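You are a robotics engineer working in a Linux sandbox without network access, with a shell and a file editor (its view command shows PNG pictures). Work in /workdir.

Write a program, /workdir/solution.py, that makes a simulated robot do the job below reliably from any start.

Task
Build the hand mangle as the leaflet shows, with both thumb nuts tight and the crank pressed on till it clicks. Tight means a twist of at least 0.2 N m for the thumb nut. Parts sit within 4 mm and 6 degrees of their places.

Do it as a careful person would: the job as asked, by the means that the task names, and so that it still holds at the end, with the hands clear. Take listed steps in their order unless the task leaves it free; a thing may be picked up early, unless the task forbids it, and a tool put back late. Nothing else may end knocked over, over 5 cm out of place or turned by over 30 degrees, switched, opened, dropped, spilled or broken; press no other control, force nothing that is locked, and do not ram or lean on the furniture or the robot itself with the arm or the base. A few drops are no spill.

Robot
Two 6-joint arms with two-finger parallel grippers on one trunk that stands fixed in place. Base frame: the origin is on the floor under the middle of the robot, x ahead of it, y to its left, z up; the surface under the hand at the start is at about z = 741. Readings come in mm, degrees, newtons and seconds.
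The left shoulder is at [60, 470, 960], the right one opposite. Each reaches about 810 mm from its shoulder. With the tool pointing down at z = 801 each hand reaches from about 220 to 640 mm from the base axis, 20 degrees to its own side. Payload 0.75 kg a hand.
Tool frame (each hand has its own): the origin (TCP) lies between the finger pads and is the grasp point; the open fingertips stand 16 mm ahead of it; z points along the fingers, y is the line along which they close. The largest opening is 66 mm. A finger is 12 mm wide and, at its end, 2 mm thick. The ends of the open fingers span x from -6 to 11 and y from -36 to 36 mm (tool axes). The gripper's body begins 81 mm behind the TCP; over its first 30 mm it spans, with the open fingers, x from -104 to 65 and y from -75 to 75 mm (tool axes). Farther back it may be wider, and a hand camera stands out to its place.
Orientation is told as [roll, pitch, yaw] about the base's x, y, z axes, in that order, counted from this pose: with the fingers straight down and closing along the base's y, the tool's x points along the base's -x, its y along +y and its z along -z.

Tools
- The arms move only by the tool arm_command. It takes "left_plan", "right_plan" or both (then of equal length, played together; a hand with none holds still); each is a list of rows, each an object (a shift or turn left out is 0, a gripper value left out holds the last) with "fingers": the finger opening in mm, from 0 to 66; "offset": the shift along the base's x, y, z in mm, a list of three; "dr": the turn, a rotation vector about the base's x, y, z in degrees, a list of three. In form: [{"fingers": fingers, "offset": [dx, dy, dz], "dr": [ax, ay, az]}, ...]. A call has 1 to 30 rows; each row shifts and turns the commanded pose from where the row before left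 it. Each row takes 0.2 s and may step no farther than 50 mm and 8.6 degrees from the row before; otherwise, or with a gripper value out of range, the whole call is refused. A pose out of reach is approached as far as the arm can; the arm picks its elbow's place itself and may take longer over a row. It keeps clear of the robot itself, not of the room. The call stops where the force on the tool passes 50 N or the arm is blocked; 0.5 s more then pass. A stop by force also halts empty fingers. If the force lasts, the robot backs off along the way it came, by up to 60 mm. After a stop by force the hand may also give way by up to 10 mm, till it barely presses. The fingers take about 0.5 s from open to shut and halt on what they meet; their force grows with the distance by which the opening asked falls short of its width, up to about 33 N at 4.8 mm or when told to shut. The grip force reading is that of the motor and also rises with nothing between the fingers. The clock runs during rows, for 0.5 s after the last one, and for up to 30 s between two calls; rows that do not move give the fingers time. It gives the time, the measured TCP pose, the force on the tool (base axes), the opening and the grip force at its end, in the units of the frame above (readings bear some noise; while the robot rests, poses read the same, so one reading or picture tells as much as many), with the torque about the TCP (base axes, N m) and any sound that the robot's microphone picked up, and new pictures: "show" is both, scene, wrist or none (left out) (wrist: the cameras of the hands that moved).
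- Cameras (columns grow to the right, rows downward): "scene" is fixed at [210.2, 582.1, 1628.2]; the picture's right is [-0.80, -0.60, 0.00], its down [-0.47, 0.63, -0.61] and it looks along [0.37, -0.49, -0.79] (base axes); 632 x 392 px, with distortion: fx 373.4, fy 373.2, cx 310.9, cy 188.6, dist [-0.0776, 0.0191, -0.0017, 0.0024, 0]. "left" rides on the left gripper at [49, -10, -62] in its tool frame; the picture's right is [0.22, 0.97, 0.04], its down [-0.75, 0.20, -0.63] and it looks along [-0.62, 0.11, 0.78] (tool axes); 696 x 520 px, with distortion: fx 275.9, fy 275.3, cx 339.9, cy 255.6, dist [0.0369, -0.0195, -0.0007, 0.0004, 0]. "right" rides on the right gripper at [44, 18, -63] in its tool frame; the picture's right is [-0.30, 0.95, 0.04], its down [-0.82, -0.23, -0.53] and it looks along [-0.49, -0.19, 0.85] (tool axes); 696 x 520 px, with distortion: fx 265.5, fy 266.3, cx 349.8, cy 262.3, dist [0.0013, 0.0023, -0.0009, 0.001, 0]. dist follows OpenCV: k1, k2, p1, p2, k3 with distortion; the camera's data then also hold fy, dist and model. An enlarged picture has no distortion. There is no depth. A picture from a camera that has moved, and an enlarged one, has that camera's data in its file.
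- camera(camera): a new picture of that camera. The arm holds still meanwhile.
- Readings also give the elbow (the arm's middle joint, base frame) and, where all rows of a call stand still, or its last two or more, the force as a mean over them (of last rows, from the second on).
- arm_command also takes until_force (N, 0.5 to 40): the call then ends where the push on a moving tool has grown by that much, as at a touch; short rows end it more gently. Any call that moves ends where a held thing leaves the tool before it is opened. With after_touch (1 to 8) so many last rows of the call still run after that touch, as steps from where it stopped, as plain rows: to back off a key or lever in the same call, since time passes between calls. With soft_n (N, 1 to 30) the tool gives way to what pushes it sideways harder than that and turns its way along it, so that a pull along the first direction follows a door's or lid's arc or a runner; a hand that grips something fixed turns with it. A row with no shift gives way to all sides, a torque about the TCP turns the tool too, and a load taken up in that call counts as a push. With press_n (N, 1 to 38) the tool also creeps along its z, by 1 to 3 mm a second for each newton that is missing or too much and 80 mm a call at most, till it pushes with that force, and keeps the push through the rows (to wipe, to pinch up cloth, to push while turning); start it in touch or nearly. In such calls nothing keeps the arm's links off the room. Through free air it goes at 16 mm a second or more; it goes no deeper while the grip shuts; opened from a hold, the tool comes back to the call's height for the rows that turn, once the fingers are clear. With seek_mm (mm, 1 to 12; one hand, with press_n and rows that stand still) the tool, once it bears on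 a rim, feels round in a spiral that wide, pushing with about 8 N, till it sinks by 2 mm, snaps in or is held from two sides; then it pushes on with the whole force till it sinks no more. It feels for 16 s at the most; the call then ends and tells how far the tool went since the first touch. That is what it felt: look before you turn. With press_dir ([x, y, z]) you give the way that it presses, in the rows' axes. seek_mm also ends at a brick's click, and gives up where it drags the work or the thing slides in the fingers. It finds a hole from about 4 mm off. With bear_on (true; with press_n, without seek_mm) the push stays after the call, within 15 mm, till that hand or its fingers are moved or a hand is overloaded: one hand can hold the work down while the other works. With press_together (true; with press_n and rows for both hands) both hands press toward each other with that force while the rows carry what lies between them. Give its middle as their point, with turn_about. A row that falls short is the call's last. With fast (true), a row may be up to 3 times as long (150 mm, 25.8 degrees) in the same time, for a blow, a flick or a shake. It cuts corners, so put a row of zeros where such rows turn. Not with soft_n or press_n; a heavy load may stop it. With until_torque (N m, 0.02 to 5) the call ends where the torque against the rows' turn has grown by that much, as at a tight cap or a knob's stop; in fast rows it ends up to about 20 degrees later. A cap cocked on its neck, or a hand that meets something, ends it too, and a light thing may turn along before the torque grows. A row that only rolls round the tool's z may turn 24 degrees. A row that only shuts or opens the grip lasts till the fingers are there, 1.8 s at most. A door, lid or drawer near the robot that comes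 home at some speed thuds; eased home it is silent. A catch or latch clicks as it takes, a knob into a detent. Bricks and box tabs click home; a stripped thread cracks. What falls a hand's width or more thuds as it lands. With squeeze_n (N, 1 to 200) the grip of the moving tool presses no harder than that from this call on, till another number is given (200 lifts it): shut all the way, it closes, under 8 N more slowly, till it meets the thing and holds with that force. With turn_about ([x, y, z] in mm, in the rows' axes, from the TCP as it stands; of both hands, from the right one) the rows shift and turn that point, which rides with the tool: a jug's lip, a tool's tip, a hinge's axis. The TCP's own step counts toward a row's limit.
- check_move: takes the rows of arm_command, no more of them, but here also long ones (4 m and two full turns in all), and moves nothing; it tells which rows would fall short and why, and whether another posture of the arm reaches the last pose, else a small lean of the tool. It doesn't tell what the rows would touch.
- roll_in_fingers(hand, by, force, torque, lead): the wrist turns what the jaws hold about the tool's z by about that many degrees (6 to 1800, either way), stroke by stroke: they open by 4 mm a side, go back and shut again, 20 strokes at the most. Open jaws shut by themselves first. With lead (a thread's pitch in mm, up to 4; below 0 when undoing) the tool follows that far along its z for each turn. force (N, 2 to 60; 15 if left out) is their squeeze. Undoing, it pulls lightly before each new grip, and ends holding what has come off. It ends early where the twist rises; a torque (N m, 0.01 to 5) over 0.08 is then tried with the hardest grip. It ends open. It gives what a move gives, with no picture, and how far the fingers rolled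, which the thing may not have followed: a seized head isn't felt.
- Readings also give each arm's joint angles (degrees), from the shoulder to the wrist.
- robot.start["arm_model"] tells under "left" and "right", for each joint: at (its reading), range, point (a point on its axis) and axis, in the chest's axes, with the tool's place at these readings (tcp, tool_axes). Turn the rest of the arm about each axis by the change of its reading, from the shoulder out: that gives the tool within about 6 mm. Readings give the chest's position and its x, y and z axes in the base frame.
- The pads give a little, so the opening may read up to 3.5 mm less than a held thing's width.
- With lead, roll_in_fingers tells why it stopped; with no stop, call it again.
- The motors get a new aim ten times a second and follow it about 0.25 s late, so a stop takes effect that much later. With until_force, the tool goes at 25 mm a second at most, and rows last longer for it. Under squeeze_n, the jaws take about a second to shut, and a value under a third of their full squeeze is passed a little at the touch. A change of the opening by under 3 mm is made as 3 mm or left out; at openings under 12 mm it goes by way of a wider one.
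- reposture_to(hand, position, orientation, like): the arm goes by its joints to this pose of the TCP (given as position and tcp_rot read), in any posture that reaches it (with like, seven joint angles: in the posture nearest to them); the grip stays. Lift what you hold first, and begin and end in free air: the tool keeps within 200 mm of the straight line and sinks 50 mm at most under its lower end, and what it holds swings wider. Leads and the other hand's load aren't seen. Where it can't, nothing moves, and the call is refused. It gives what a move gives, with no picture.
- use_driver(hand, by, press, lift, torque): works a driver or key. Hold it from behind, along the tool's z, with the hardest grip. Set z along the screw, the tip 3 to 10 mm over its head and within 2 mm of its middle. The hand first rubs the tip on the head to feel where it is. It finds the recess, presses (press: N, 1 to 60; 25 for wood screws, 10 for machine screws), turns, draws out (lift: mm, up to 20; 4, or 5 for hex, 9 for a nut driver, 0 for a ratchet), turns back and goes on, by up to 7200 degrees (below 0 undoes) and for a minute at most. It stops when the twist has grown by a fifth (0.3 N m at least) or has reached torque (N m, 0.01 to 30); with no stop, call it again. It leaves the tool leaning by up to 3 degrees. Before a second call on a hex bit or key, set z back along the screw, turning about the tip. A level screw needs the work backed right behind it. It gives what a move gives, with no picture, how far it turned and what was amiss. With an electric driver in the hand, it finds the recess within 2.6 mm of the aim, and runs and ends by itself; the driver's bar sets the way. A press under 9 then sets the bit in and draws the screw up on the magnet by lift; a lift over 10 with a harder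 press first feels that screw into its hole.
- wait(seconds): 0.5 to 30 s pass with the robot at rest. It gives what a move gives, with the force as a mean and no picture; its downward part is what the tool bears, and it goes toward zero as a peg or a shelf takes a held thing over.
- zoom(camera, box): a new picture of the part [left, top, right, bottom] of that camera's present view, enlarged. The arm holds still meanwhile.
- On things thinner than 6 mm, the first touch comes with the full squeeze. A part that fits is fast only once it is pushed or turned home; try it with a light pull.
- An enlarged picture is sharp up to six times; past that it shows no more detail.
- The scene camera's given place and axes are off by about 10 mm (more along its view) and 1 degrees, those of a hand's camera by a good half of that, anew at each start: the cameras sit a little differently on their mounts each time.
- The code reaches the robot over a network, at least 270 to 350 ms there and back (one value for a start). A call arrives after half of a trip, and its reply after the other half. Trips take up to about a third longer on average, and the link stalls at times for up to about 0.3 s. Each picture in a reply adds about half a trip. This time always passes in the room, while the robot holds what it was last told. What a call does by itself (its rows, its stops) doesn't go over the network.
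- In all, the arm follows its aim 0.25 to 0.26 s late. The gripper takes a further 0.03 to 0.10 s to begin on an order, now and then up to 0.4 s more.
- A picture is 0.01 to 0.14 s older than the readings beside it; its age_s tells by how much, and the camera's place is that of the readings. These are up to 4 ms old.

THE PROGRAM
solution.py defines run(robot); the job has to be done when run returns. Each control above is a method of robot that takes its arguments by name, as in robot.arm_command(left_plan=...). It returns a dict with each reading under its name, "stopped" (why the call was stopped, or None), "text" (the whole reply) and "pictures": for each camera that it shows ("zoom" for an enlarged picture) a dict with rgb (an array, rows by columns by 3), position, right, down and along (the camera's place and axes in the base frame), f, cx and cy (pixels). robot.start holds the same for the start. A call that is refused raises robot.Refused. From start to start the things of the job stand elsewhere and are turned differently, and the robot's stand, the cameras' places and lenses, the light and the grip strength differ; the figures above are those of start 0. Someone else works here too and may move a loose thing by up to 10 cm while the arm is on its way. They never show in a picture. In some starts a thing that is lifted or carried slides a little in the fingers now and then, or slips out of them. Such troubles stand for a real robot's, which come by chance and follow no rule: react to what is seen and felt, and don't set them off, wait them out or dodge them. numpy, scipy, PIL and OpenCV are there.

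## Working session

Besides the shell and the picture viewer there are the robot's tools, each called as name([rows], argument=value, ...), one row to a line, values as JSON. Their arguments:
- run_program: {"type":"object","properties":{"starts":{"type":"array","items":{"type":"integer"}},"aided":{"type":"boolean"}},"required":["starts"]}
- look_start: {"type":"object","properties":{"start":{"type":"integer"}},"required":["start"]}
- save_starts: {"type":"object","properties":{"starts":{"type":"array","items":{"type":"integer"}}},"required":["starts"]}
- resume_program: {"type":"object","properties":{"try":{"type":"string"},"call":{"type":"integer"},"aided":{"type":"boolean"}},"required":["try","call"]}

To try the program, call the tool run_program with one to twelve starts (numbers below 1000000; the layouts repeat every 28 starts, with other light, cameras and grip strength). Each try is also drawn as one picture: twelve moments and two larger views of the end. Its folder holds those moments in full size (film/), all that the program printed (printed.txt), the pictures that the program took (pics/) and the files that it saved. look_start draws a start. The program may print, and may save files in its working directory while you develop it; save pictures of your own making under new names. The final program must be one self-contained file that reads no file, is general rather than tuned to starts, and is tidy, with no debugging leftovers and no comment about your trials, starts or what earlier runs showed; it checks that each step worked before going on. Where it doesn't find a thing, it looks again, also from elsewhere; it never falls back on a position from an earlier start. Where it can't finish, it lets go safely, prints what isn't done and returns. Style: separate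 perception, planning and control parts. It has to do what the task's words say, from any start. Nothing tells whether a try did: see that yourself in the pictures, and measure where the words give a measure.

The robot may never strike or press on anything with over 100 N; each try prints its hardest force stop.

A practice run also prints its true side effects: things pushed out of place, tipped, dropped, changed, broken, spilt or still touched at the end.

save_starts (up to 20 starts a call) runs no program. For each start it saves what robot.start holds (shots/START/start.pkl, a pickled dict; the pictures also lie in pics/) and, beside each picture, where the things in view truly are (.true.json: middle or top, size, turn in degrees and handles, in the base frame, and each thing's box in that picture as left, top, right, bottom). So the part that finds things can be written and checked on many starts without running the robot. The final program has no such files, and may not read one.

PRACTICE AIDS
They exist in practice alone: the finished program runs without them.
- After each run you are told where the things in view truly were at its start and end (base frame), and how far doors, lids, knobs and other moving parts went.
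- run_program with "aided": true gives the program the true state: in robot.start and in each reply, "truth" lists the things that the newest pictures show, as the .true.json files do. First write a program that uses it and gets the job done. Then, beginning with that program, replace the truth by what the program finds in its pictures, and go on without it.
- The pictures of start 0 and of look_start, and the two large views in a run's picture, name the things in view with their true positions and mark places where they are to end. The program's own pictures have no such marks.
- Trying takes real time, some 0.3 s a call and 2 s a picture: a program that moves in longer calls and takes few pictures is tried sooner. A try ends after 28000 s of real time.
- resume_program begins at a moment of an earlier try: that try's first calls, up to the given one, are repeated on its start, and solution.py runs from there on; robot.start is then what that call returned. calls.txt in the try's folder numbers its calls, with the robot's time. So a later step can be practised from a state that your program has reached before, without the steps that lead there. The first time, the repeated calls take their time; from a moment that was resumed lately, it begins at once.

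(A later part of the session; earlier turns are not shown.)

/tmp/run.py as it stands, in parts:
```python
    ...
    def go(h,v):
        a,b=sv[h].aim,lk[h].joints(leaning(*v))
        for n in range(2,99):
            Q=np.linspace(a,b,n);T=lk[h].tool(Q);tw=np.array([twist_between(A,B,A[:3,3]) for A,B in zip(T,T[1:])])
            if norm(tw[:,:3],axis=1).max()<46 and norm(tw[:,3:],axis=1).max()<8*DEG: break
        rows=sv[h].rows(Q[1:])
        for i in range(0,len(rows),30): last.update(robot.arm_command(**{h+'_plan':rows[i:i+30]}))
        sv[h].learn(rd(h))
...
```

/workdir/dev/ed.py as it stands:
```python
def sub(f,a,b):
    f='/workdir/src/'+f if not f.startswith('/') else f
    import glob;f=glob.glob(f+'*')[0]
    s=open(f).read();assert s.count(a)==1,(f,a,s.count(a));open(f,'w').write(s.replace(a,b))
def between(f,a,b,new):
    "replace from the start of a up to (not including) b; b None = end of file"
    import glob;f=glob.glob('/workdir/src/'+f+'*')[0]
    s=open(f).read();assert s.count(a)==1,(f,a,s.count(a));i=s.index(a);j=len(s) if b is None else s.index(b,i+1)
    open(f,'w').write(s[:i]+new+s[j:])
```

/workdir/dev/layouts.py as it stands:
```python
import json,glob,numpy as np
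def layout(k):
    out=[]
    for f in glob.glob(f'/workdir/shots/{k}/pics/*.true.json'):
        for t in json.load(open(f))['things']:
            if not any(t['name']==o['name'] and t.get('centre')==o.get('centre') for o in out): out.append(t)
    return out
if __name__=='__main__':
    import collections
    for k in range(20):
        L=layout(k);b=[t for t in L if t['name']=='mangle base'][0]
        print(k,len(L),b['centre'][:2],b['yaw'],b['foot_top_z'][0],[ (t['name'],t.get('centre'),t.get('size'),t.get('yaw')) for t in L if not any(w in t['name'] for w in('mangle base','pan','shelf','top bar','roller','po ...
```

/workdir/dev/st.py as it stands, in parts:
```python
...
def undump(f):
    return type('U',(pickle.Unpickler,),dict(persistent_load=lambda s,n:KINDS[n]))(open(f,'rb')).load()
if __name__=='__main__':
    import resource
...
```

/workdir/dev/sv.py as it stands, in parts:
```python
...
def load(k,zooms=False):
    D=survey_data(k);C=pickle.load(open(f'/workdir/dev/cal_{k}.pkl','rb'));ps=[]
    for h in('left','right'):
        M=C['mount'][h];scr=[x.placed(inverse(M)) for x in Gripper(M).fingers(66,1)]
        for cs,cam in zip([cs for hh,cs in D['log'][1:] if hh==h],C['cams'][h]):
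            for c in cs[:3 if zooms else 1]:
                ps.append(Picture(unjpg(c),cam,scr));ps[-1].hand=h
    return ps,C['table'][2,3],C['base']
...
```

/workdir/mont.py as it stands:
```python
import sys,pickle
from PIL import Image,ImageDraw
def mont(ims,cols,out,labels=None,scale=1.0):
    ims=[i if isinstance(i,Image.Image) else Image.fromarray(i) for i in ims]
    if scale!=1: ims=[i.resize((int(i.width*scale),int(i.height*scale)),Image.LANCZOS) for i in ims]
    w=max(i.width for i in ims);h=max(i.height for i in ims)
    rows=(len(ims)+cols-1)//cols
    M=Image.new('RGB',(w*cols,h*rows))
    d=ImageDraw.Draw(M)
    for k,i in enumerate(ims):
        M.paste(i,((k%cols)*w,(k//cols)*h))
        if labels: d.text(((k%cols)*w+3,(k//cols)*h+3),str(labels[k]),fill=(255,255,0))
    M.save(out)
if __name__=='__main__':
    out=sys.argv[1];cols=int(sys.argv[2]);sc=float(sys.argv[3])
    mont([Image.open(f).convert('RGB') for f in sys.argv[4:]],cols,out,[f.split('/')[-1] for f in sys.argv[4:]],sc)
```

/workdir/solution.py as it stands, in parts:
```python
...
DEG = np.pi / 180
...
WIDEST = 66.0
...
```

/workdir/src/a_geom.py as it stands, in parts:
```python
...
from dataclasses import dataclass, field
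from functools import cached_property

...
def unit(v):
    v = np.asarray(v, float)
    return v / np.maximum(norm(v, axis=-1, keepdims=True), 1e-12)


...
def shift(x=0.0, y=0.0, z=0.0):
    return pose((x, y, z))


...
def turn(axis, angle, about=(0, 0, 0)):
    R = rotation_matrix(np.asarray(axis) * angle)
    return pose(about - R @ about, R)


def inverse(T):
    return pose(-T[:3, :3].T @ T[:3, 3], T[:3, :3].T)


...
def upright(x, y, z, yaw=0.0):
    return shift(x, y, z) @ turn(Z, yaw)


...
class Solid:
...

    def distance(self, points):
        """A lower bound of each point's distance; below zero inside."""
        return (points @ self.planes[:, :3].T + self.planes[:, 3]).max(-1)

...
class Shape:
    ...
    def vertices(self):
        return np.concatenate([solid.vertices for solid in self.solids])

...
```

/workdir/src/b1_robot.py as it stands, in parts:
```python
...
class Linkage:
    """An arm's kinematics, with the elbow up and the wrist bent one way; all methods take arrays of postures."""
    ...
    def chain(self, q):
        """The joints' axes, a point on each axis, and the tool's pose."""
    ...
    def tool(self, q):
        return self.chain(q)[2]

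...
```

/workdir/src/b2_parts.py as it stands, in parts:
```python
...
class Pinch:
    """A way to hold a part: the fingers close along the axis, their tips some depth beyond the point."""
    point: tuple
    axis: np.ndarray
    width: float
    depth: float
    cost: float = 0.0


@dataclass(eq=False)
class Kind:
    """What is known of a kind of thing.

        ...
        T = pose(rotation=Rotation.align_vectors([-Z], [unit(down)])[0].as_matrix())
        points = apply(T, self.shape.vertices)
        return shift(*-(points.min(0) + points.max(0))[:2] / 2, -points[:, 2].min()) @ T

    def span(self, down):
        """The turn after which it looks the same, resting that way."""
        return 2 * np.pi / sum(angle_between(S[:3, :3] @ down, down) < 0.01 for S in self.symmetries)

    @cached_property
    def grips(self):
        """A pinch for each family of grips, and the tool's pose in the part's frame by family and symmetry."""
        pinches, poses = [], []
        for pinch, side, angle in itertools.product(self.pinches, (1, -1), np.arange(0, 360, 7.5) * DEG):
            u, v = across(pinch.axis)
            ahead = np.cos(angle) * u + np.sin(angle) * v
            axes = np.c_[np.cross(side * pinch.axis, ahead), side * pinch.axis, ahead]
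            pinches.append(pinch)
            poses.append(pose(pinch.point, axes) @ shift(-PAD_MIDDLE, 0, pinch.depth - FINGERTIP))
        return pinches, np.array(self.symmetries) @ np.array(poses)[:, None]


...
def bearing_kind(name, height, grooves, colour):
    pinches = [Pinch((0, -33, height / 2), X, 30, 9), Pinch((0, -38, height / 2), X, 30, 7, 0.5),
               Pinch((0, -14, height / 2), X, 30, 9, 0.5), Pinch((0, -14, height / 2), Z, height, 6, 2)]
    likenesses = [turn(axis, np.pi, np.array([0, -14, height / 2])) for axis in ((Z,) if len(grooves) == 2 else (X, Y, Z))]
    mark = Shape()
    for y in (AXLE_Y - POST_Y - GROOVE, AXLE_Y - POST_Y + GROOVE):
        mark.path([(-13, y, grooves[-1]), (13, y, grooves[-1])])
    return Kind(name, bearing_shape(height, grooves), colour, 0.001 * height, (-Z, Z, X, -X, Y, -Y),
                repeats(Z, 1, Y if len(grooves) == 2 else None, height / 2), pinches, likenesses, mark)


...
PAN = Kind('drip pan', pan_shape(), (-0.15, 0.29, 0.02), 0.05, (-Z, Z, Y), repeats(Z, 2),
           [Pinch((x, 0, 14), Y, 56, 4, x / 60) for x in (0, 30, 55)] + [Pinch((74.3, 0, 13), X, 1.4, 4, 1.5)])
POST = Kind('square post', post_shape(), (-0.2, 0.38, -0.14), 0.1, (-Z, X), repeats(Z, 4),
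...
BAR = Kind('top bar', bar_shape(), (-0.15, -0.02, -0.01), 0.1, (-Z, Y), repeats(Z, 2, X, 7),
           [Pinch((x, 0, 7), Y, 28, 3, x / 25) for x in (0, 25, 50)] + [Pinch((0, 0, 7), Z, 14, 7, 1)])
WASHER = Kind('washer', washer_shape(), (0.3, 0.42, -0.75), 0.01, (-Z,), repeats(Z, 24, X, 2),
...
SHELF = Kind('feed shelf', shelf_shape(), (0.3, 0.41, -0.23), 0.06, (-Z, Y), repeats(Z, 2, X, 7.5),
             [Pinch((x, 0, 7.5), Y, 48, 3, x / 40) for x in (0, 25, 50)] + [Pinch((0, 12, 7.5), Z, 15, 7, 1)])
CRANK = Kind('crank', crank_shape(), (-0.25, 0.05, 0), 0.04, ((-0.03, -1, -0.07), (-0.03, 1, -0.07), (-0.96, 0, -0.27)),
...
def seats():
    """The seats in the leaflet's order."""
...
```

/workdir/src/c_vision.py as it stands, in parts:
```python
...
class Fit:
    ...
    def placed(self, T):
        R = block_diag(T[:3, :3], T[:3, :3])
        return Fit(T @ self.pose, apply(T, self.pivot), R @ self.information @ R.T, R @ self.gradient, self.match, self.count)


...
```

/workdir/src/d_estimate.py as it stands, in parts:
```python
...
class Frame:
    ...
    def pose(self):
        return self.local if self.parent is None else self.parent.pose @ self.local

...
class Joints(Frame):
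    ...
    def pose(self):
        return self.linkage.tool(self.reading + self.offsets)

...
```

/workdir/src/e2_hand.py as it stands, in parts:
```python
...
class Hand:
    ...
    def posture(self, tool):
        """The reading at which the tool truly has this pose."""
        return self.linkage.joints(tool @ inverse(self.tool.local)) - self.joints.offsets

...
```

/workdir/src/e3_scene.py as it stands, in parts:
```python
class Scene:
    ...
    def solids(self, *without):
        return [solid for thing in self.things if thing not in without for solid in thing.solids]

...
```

View /workdir/m.png

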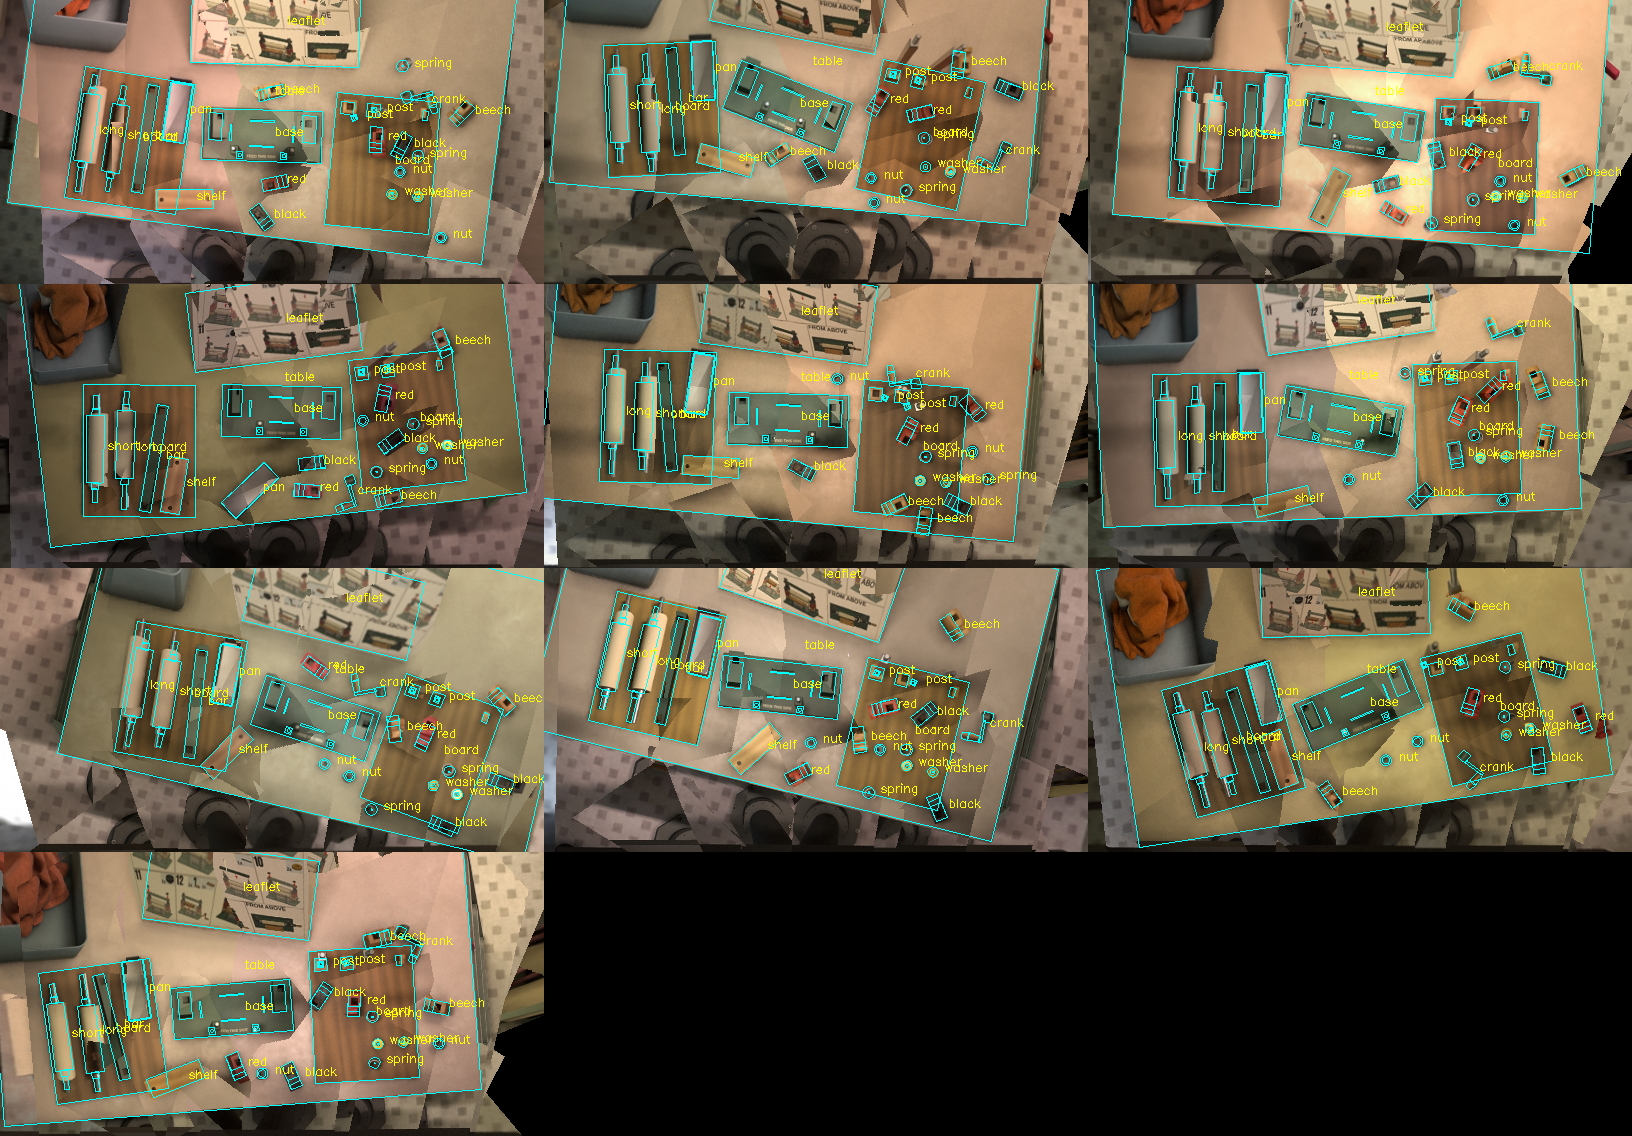

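```bash
cd /workdir; cat > src/f1_plan.py <<'E'
# =============================================================================
# Planning: clearance and grips
# =============================================================================

STANDOFF = 75.0
HEADROOM = 18.0


class Room:
    """What hands and carried parts have to keep clear of."""

    FAR = 25.0

    def __init__(self, scene, *without, extra=()):
        self.level = scene.level
        self.table = scene.the(TABLE).solids[0]
        self.boards = [thing.solids[0] for thing in scene.things if thing.kind in BOARDS]
        self.bodies = [STAND, *scene.bodies(*without), *extra]

    @classmethod
    def gaps(cls, centres, radii, solids):
        """For each set of balls, its least gap to the solids."""
        sets, count = centres.shape[:2]
        centres, radii = centres.reshape(-1, 3), np.tile(radii, sets)
        order = np.argsort(centres[:, 2] - radii)
        centres, radii = centres[order], radii[order]
        lows, highs = (centres - radii[:, None] - cls.FAR).T.copy(), (centres + radii[:, None] + cls.FAR).T.copy()
        gaps = np.full(sets, cls.FAR)
        for solid in solids:
            low, high = solid.box
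            n = np.searchsorted(lows[2], high[2])
            near = np.flatnonzero((lows[0, :n] < high[0]) & (highs[0, :n] > low[0]) & (lows[1, :n] < high[1]) & (highs[1, :n] > low[1]))
            if len(near):
                np.minimum.at(gaps, order[near] // count, solid.distance(centres[near]) - radii[near])
        return gaps

    def clearance(self, hand, tools, balls):
        """For each tool pose, how far the balls on it and the forearm keep from the bodies, and from the floors."""
        centres = (tools[:, :3, :3] @ balls[:, :3].T + tools[:, :3, 3:]).transpose(0, 2, 1)
        joints = hand.linkage.chain(hand.linkage.joints(tools))[1]
        forearm = joints[:, 3:4] + np.array([[0.15], [0.3], [0.5]]) * (joints[:, 2:3] - joints[:, 3:4])
        centres, radii = np.concatenate([centres, forearm], 1), np.r_[balls[:, 3], 34, 34, 34]
        floors = np.minimum((centres[..., 2] - radii).min(1) - self.level, self.gaps(centres, radii, self.boards))
        return self.gaps(centres, radii, self.bodies), floors


def shortfall(value, wanted, least):
    """A cost that is 0 at the wanted value, 1 at the least one and infinite below that."""
    return np.where(value < least, np.inf, (np.maximum(wanted - value, 0) / (wanted - least)) ** 2)


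def lean_of(directions):
    return np.arccos(np.clip(-directions[..., 2], -1, 1))


@lru_cache(maxsize=None)
def family_costs(gripper, kind):
    """What each family of grips costs by itself; infinite where the part is in the hand's way."""
    pinches, grips = kind.grips
    balls = np.array([gripper.balls(pinch.width + 8) for pinch in pinches])
    centres = balls[..., :3] @ grips[:, 0, :3, :3].transpose(0, 2, 1) + grips[:, :1, :3, 3]
    clear = Room.gaps(centres, balls[0, :, 3], kind.shape.solids) > 2
    return np.where(clear, [pinch.cost for pinch in pinches], np.inf)


@dataclass(eq=False)
class Stop:
    """A pose at which a part is taken or left, and the shift that takes it clear of there."""
    pose: np.ndarray
    way: np.ndarray
    toll: float = 0.0
    seat: Seat = None


def grip_costs(hand, kind, stop, room=None):
    """What each of a kind's grips costs at a stop; without a room only the arm's reach counts."""
    pinches, grips = kind.grips
    costs = np.repeat(family_costs(hand.gripper, kind)[:, None] / 2, grips.shape[1], 1)
    down = -stop.pose[2, :3]
    costs[(grips[..., :3, 2] @ down < -0.05) | (np.abs(grips[..., :3, 1] @ down) > (1.1 if stop.seat else 0.35))] = np.inf
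    lifts = [shift(*(share * stop.way + HEADROOM * unit(stop.way))) for share in (1, 0.6, 0.2)]

    def charge(rule):
        left = np.isfinite(costs)
        if left.any():
            costs[left] += rule(stop.pose @ grips[left], np.nonzero(left)[0])

    def reach(tools, _):
        slack = Linkage.slack(hand.posture(tools))
        for other in (lifts[0] @ tools, tools @ shift(z=-STANDOFF)):
            slack[slack > 0.7] = np.minimum(slack[slack > 0.7], Linkage.slack(hand.posture(other[slack > 0.7])))
        view = lean_of(tools[:, :3, :3] @ unit(-hand.gripper.lens))
        return 3 * shortfall(slack, 1.7, 0.7) + (lean_of(tools[:, :3, 2]) / (55 * DEG)) ** 2 + (view / (60 * DEG)) ** 4

    def crowding(tools, families):
        cost, openings = np.zeros(len(tools)), np.array([pinches[family].opening for family in families])
        for opening in np.unique(openings):
            own = tools[openings == opening]
            path = np.concatenate([own @ shift(z=-back) for back in (0, 20, 45, STANDOFF)] + [lift @ own for lift in lifts])
            bodies, floors = (gap.reshape(-1, len(own)).min(0) for gap in room.clearance(hand, path, hand.gripper.balls(opening)))
            cost[openings == opening] = 4 * shortfall(bodies, 12, 2) + 2 * shortfall(floors, 5, 0.5)
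        return cost

    charge(reach)
    if room:
        charge(crowding)
    return costs
E
cd dev; python - <<'E'
from ed import *
sub('a_geom',"import cached_property","import cached_property, lru_cache")
sub('a_geom',"    def distance(self, points):","""    @cached_property
    def box(self):
        return self.vertices.min(0), self.vertices.max(0)

    def distance(self, points):""")
sub('b2_parts',"    cost: float = 0.0\n","""    cost: float = 0.0

    @property
    def opening(self):
        return min(self.width + 14, WIDEST)
""")
E
cat > fe0.py <<'E'
from st import *
S=undump('scene_0.pkl')
for H in S.hands.values(): H.joints.offsets*=0;H.tool.local=np.eye(4)
S.things=[t for t in S.things if t.kind in(BASE,TABLE)];B=S.the(BASE)
def seatcosts(T,verbose=False):
    B.local=inverse(S.top.pose)@T;extra=[];out=[]
    for seat in seats():
        P=T@seat.place;st=Stop(P,T[:3,:3]@seat.way,seat=seat);R=Room(S,extra=extra);r=[]
        for h,H in S.hands.items():
            c=grip_costs(H,seat.kind,st,R);f,s=np.unravel_index(c.argmin(),c.shape);G=P@seat.kind.grips[1][f,s];r.append((c.min(),lean_of(G[:3,2])/DEG,seat.kind.pinches.index(seat.kind.grips[0][f]) if 0 else [i for i,p in enumerate(seat.kind.pinches) if p is seat.kind.grips[0][f]][0]))
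        out.append(r);extra=extra+seat.kind.shape.placed(P)
    return out
if __name__=='__main__':
    P=[(560,0,-90),(527,0,-90),(490,0,-90),(460,0,-90),(430,0,-90),(490,-60,-90),(490,50,-90),(490,0,-105),(490,0,-75),(480,-120,-108)]
    t=time.time();R=[seatcosts(upright(x,y,S.level,a*DEG)) for x,y,a in P];print(time.time()-t)
    print(' '*8+''.join('%-20s'%(p,) for p in P))
    for i,seat in enumerate(seats()):
        print('%-8s'%seat.kind.name[:7]+'|'.join(' '.join('%3.1f@%2d,%d '%x if np.isfinite(x[0]) else '    -    ' for x in r[i]) for r in R))
E
python fe0.py
```

```text
23.52886724472046
        (560, 0, -90)       (527, 0, -90)       (490, 0, -90)       (460, 0, -90)       (430, 0, -90)       (490, -60, -90)     (490, 50, -90)      (490, 0, -105)      (490, 0, -75)       (480, -120, -108)   
drip pa     -         -    |    -         -    |3.9@ 7,3  3.9@ 7,3 |3.6@ 0,3  3.5@ 0,3 |2.5@ 7,0  2.5@ 7,0 |    -     2.5@ 7,0 |2.5@ 7,0      -    |3.9@ 7,3  3.5@ 0,3 |3.6@ 0,3  3.9@ 7,3 |    -     2.2@ 0,0 
square  0.4@29,1      -    |0.3@22,1      -    |0.2@14,1      -    |0.2@ 7,1  2.1@67,0 |0.2@ 7,1  0.9@52,2 |0.3@22,1  1.3@59,2 |0.2@ 7,1      -    |0.2@15,1  2.4@75,0 |0.2@ 7,1  4.7@75,0 |0.8@45,1  0.6@37,1 
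square      -     0.4@29,1 |    -     0.3@22,1 |    -     0.2@14,1 |12.4@67,0  0.2@ 7,1 |6.5@52,2  0.2@ 7,1 |    -     0.2@ 7,1 |9.0@59,1  0.3@22,1 |4.4@75,0  0.2@ 7,1 |13.5@67,0  0.2@15,1 |    -     0.2@ 7,1 
beech b 1.8@30,1      -    |1.8@30,1      -    |1.8@30,1      -    |1.8@30,1      -    |1.8@30,1      -    |1.8@30,1      -    |1.8@30,1      -    |1.8@30,1      -    |1.8@30,1      -    |2.1@37,1      -    
beech b     -     1.3@30,1 |    -     1.3@30,1 |    -     1.3@30,1 |    -     1.3@30,1 |    -     1.3@30,1 |    -     1.3@30,1 |    -     1.3@30,1 |    -     1.3@30,1 |    -     1.3@30,1 |    -     1.3@30,1 
long ax 1.2@33,1  1.2@33,1 |0.5@30,1  0.4@30,1 |0.2@21,1  0.2@21,1 |0.2@16,1  0.1@16,1 |0.2@16,1  0.1@16,1 |1.2@33,1  0.1@16,1 |0.2@16,1  0.9@26,1 |0.2@16,1  0.2@21,1 |0.2@21,1  0.1@16,1 |4.9@49,2  0.2@21,1 
red bea 2.6@30,1      -    |2.6@30,1      -    |2.6@30,1      -    |2.6@30,1      -    |2.6@30,1      -    |2.6@30,1  5.7@59,1 |2.6@30,1      -    |2.6@30,1      -    |2.6@30,1  5.0@59,1 |2.9@37,1      -    
red bea     -     2.6@30,1 |    -     2.6@30,1 |    -     2.6@30,1 |    -     2.6@30,1 |    -     2.6@30,1 |    -     2.6@30,1 |    -     2.6@30,1 |4.9@59,1  2.6@30,1 |    -     2.6@30,1 |    -     2.6@30,1 
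short a 1.4@33,1  1.4@33,1 |0.2@26,0  0.2@26,0 |0.2@21,0  0.2@21,0 |0.2@16,0  0.1@16,0 |0.2@16,0  0.1@16,0 |1.4@33,0  0.1@16,0 |0.2@16,0  1.2@26,1 |0.2@21,0  0.2@21,0 |0.2@21,0  0.2@21,0 |2.7@46,0  0.1@16,0 
black b     -         -    |    -         -    |    -         -    |    -         -    |    -         -    |    -         -    |    -         -    |    -         -    |    -         -    |    -         -    
black b     -         -    |    -         -    |    -         -    |    -         -    |    -         -    |    -         -    |    -         -    |    -         -    |    -         -    |    -         -    
pressur 1.8@30,0      -    |1.6@22,0  7.2@74,0 |1.5@14,0  3.0@67,0 |1.4@ 7,0  2.9@59,0 |1.2@ 0,0  2.7@52,0 |1.7@29,0  2.5@44,0 |1.4@ 7,0      -    |1.6@22,0  3.0@67,0 |1.4@ 7,0  2.9@59,0 |2.1@45,0  2.3@37,0 
pressur     -     1.8@30,0 |7.0@74,0  1.6@22,0 |3.0@67,0  1.5@14,0 |2.8@59,0  1.4@ 7,0 |2.7@52,0  1.2@ 0,0 |    -     1.4@ 7,0 |2.7@52,0  1.7@29,0 |2.8@59,0  1.4@ 7,0 |3.0@67,0  1.6@22,0 |    -     1.2@ 0,0 
top bar 3.0@67,2  3.1@67,2 |1.8@45,2  1.9@45,2 |1.0@37,1  1.0@37,1 |0.6@37,0  0.6@37,0 |0.3@29,0  0.3@29,0 |1.9@45,2  0.3@29,0 |0.6@37,0  1.7@45,2 |2.6@59,2  0.6@37,0 |0.6@37,0  2.7@60,2 |9.9@90,3  0.1@ 7,0 
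washer  2.3@52,0      -    |1.8@30,0      -    |1.6@22,0      -    |1.5@14,0      -    |1.5@ 7,0  4.6@45,0 |1.7@29,0  4.4@45,0 |1.5@14,0      -    |2.4@52,0      -    |1.5@ 7,0      -    |6.1@67,1  1.9@37,0 
washer      -     2.3@52,0 |    -     1.8@30,0 |    -     1.6@22,0 |    -     1.5@14,0 |4.6@45,0  1.5@ 7,0 |    -     1.5@ 7,0 |6.2@45,0  1.7@29,0 |    -     1.5@ 7,0 |    -     2.4@52,0 |    -     1.5@ 7,0 
thumb n 0.9@29,0      -    |0.8@22,0  3.7@74,0 |0.7@14,0  2.3@67,0 |0.7@ 7,0  2.0@59,0 |0.7@ 7,0  1.6@52,0 |0.8@22,0  1.5@44,0 |0.7@14,0      -    |0.8@22,0  2.2@67,0 |0.7@14,0  1.9@59,0 |1.3@45,0  1.1@37,0 
thumb n     -     0.9@30,0 |3.6@74,0  0.8@22,0 |2.3@67,0  0.7@14,0 |2.0@60,0  0.7@ 7,0 |1.6@52,0  0.7@ 7,0 |    -     0.7@ 7,0 |1.8@52,0  0.8@22,0 |1.8@59,0  0.7@15,0 |2.2@67,0  0.8@22,0 |    -     0.7@ 7,0 
feed sh 6.8@90,3  6.0@90,3 |7.9@90,3  7.1@90,3 |    -         -    |    -         -    |    -         -    |    -         -    |    -         -    |7.2@90,3      -    |    -     6.5@90,3 |8.4@90,3      -    
crank       -     15.5@75,0 |    -     16.3@75,0 |    -     19.1@75,0 |    -         -    |    -         -    |    -         -    |    -     16.4@75,0 |    -         -    |    -         -    |    -         -    
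```

```bash
cd /workdir/dev; python - <<'E'
from ed import *
between('b2_parts',"    pinches = [Pinch((0, -33","    likenesses = [",'''    pinches = [Pinch((0, y, height - 10), X, 30, 4, cost) for y, cost in ((-28, 0), (-38, 0.3), (-14, 0.2))]
    pinches += [Pinch((0, -38, height - 7), X, 30, 2, 1), Pinch((0, -14, 10), X, 30, 4, 1), Pinch((0, -14, height / 2), Z, height, 6, 2)]
''')
sub('b2_parts',"[Pinch((x, 0, 14), Y, 56, 4, x / 60) for x in (0, 30, 55)] + [Pinch((74.3, 0, 13), X, 1.4, 4, 1.5)])","[Pinch((0, 0, 14), Y, 56, 4), Pinch((74.3, 0, 13), X, 1.4, 6, 2)] +\n           [Pinch((x, 27.3, 13), Y, 1.4, 6, 0.5 + abs(x) / 40) for x in (-30, 0, 30)])")
sub('b2_parts',"""
    @property
    def opening(self):
        return min(self.width + 14, WIDEST)
""","")
sub('b2_parts',"[Pinch((x, 0, 7.5), Y, 48, 3, x / 40) for x in (0, 25, 50)] + [Pinch((0, 12, 7.5), Z, 15, 7, 1)])","[Pinch((x, 0, 8), Y, 48, 2, abs(x) / 40) for x in (-50, -25, 0, 25, 50)])")
sub('b2_parts',"x / 25) for x in (0, 25, 50)] + [Pinch((0, 0, 7), Z, 14, 7, 1)])","(x / 40) ** 2) for x in (0, 25, 50, 75)])")
between('b2_parts',"@dataclass(eq=False)\nclass Seat",None,'''@dataclass(eq=False)
class Seat:
    """Where a part goes on the base, and the shift that would take it just clear of there.

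    entries are the poses, against its place, in which it can be let go.
    """
    kind: Kind
    place: np.ndarray
    way: np.ndarray
    entries: tuple = (np.eye(4),)


def leaflet_steps():
    """The seats of each step, in the leaflet's order."""
    def pair(kind, z):
        return [Seat(kind, shift(x, POST_Y, z), (POST_TOP - z) * Z) for x in (-POST_X, POST_X)]

    posts = [Seat(POST, shift(x, POST_Y, POST_TOP - 195), (239 - POST_TOP) * Z) for x in (-POST_X, POST_X)]
    shelf = Seat(SHELF, shift(0, -50, 84), 9 * Z, [shift(z=4) @ turn(X, 12 * DEG)])
    crank = Seat(CRANK, shift(149.5, AXLE_Y, 77), 13 * X, [turn(X, angle * DEG) for angle in range(-120, 121, 30)])
    return [[Seat(PAN, shift(0, AXLE_Y, 12), 5 * Z)], posts, pair(BEECH, 44), [Seat(LONG_ROLLER, shift(0, AXLE_Y, 77), 9 * Z)],
            pair(RED, 77), [Seat(SHORT_ROLLER, shift(0, AXLE_Y, 121), 9 * Z)], pair(BLACK, 121), pair(SPRING, 144),
            [Seat(BAR, shift(0, POST_Y, 172), (POST_TOP - 172) * Z)], pair(WASHER, 186), pair(NUT, 190), [crank], [shelf]]
''')
sub('f1_plan',"    seat: Seat = None\n","""    seat: Seat = None

    def opening(self, pinch):
        return min(pinch.width + (5 if self.seat else 14), WIDEST)
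""")
sub('f1_plan',"pinches[family].opening","stop.opening(pinches[family])")
sub('f1_plan',"4 * shortfall(bodies, 12, 2)","4 * shortfall(bodies + 3 * bool(stop.seat), 12, 2)")
E
cat > fe0.py <<'E'
from st import *
S=undump('scene_0.pkl')
for H in S.hands.values(): H.joints.offsets*=0;H.tool.local=np.eye(4)
S.things=[t for t in S.things if t.kind in(BASE,TABLE)];B=S.the(BASE)
seats=sum(leaflet_steps(),[])
def seatcosts(T,verbose=False):
    B.local=inverse(S.top.pose)@T;extra=[];out=[]
    for seat in seats:
        R=Room(S,extra=extra);r=[]
        for h,H in S.hands.items():
          rr=[]
          for E in seat.entries:
            P=T@seat.place@E;st=Stop(P,T[:3,:3]@seat.way,seat=seat)
            c=grip_costs(H,seat.kind,st,R);f,s=np.unravel_index(c.argmin(),c.shape);G=P@seat.kind.grips[1][f,s];rr.append((c.min(),lean_of(G[:3,2])/DEG,[i for i,p in enumerate(seat.kind.pinches) if p is seat.kind.grips[0][f]][0]))
          r.append(min(rr))
        out.append(r);extra=extra+seat.kind.shape.placed(T@seat.place)
    return out
if __name__=='__main__':
    P=[(560,0,-90),(527,0,-90),(490,0,-90),(460,0,-90),(490,-60,-90),(490,50,-90),(490,0,-105),(490,0,-75),(480,-120,-108)]
    t=time.time();R=[seatcosts(upright(x,y,S.level,a*DEG)) for x,y,a in P];print(time.time()-t)
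    print(' '*8+''.join('%-20s'%(p,) for p in P))
    for i,seat in enumerate(seats):
      if seat.kind in (PAN,BEECH,RED,BLACK,BAR,SHELF,CRANK):
        print('%-8s'%seat.kind.name[:7]+'|'.join(' '.join('%3.1f@%2d,%d '%x if np.isfinite(x[0]) else '    -    ' for x in r[i]) for r in R))
E
python fe0.py; python -c "
import pickle;s=pickle.load(open('../shots/0/start.pkl','rb'));print(s['arm_model']['right']['range'])"
```

```text
20.956910371780396
        (560, 0, -90)       (527, 0, -90)       (490, 0, -90)       (460, 0, -90)       (490, -60, -90)     (490, 50, -90)      (490, 0, -105)      (490, 0, -75)       (480, -120, -108)   
drip pa     -         -    |4.9@15,1  4.9@14,1 |3.0@14,3  3.0@14,3 |2.7@ 7,3  2.7@ 7,3 |    -     1.0@ 7,0 |1.0@ 7,0  5.3@14,1 |3.5@ 7,1  2.9@15,4 |2.9@14,2  3.5@ 7,1 |    -     0.8@ 0,0 
beech b 0.5@37,0      -    |0.5@37,0      -    |0.5@37,0      -    |0.5@37,0      -    |0.5@37,0      -    |0.5@37,0      -    |0.5@37,0      -    |0.5@37,0      -    |0.5@37,0      -    
beech b     -     0.5@30,1 |    -     0.5@30,1 |    -     0.5@30,1 |    -     0.5@30,1 |    -     0.5@30,1 |    -     0.5@30,1 |12.2@59,3  0.5@30,1 |    -     0.5@30,1 |    -     0.5@30,1 
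red bea 0.5@37,0      -    |0.5@37,0      -    |0.5@37,0      -    |0.5@37,0      -    |0.5@37,0  2.6@67,3 |0.5@37,0      -    |0.5@37,0      -    |0.5@37,0  1.8@67,1 |0.6@37,1      -    
red bea     -     0.5@30,1 |    -     0.5@30,1 |    -     0.5@30,1 |    -     0.5@30,1 |    -     0.5@30,1 |    -     0.5@30,1 |1.8@67,1  0.5@30,1 |    -     0.5@30,1 |    -     0.5@30,1 
black b 0.8@22,3      -    |0.8@22,3      -    |0.8@22,3      -    |0.8@22,3      -    |0.8@22,3  2.5@67,3 |0.8@22,3      -    |0.8@22,3      -    |0.8@22,3  2.1@59,3 |1.0@37,3  4.5@67,3 
black b     -     0.8@22,3 |    -     0.8@22,3 |    -     0.8@22,3 |    -     0.8@22,3 |    -     0.8@22,3 |3.1@67,3  0.8@22,3 |2.1@59,3  0.8@22,3 |    -     0.8@22,3 |    -     0.8@22,3 
top bar 2.6@67,2  2.6@67,2 |1.6@45,2  1.7@45,2 |0.7@37,1  0.7@37,1 |0.5@37,0  0.5@37,0 |1.6@45,2  0.3@29,0 |0.5@37,0  1.5@45,2 |2.4@59,2  0.5@37,0 |0.5@37,0  2.5@60,2 |    -     0.1@ 7,0 
crank       -     0.3@30,0 |    -     0.3@30,0 |    -     0.3@30,0 |    -     0.3@30,0 |    -     0.3@30,0 |    -     0.3@30,0 |    -     0.3@30,0 |    -     0.3@30,0 |    -     0.3@30,0 
feed sh 2.1@14,1  2.1@14,1 |1.7@14,2  1.7@14,2 |1.5@11,2  1.4@11,2 |1.5@11,2  1.4@11,2 |2.2@19,2  1.4@11,2 |1.5@11,2  2.0@14,1 |1.5@12,2  2.2@14,2 |2.2@14,2  1.4@11,2 |3.4@25,0  1.6@12,2 
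[[-175.0, 175.0], [-104.0, 70.0], [0.0, 0.0], [2.0, 178.0], [-175.0, 175.0], [-105.0, 126.0], [-175.0, 175.0]]
```

```bash
cd /workdir; ls runs/016_start1 runs/016_start1/film | head -40; python - <<'E'
import glob
from mont import mont
from PIL import Image
f=sorted(glob.glob('runs/016_start1/film/*'))
mont([Image.open(x).convert('RGB') for x in (f[0],f[5],f[-2],f[-1])],2,'m.png',scale=.8)
E
```

```text
runs/016_start1:
calls.txt
data.pkl
film
film.png
pics
printed.txt
solution.py

runs/016_start1/film:
00_0s.png
01_6s.png
02_14s.png
03_19s.png
04_31s.png
05_36s.png
06_51s.png
07_57s.png
08_74s.png
09_79s.png
10_89s.png
11_92s.png
```

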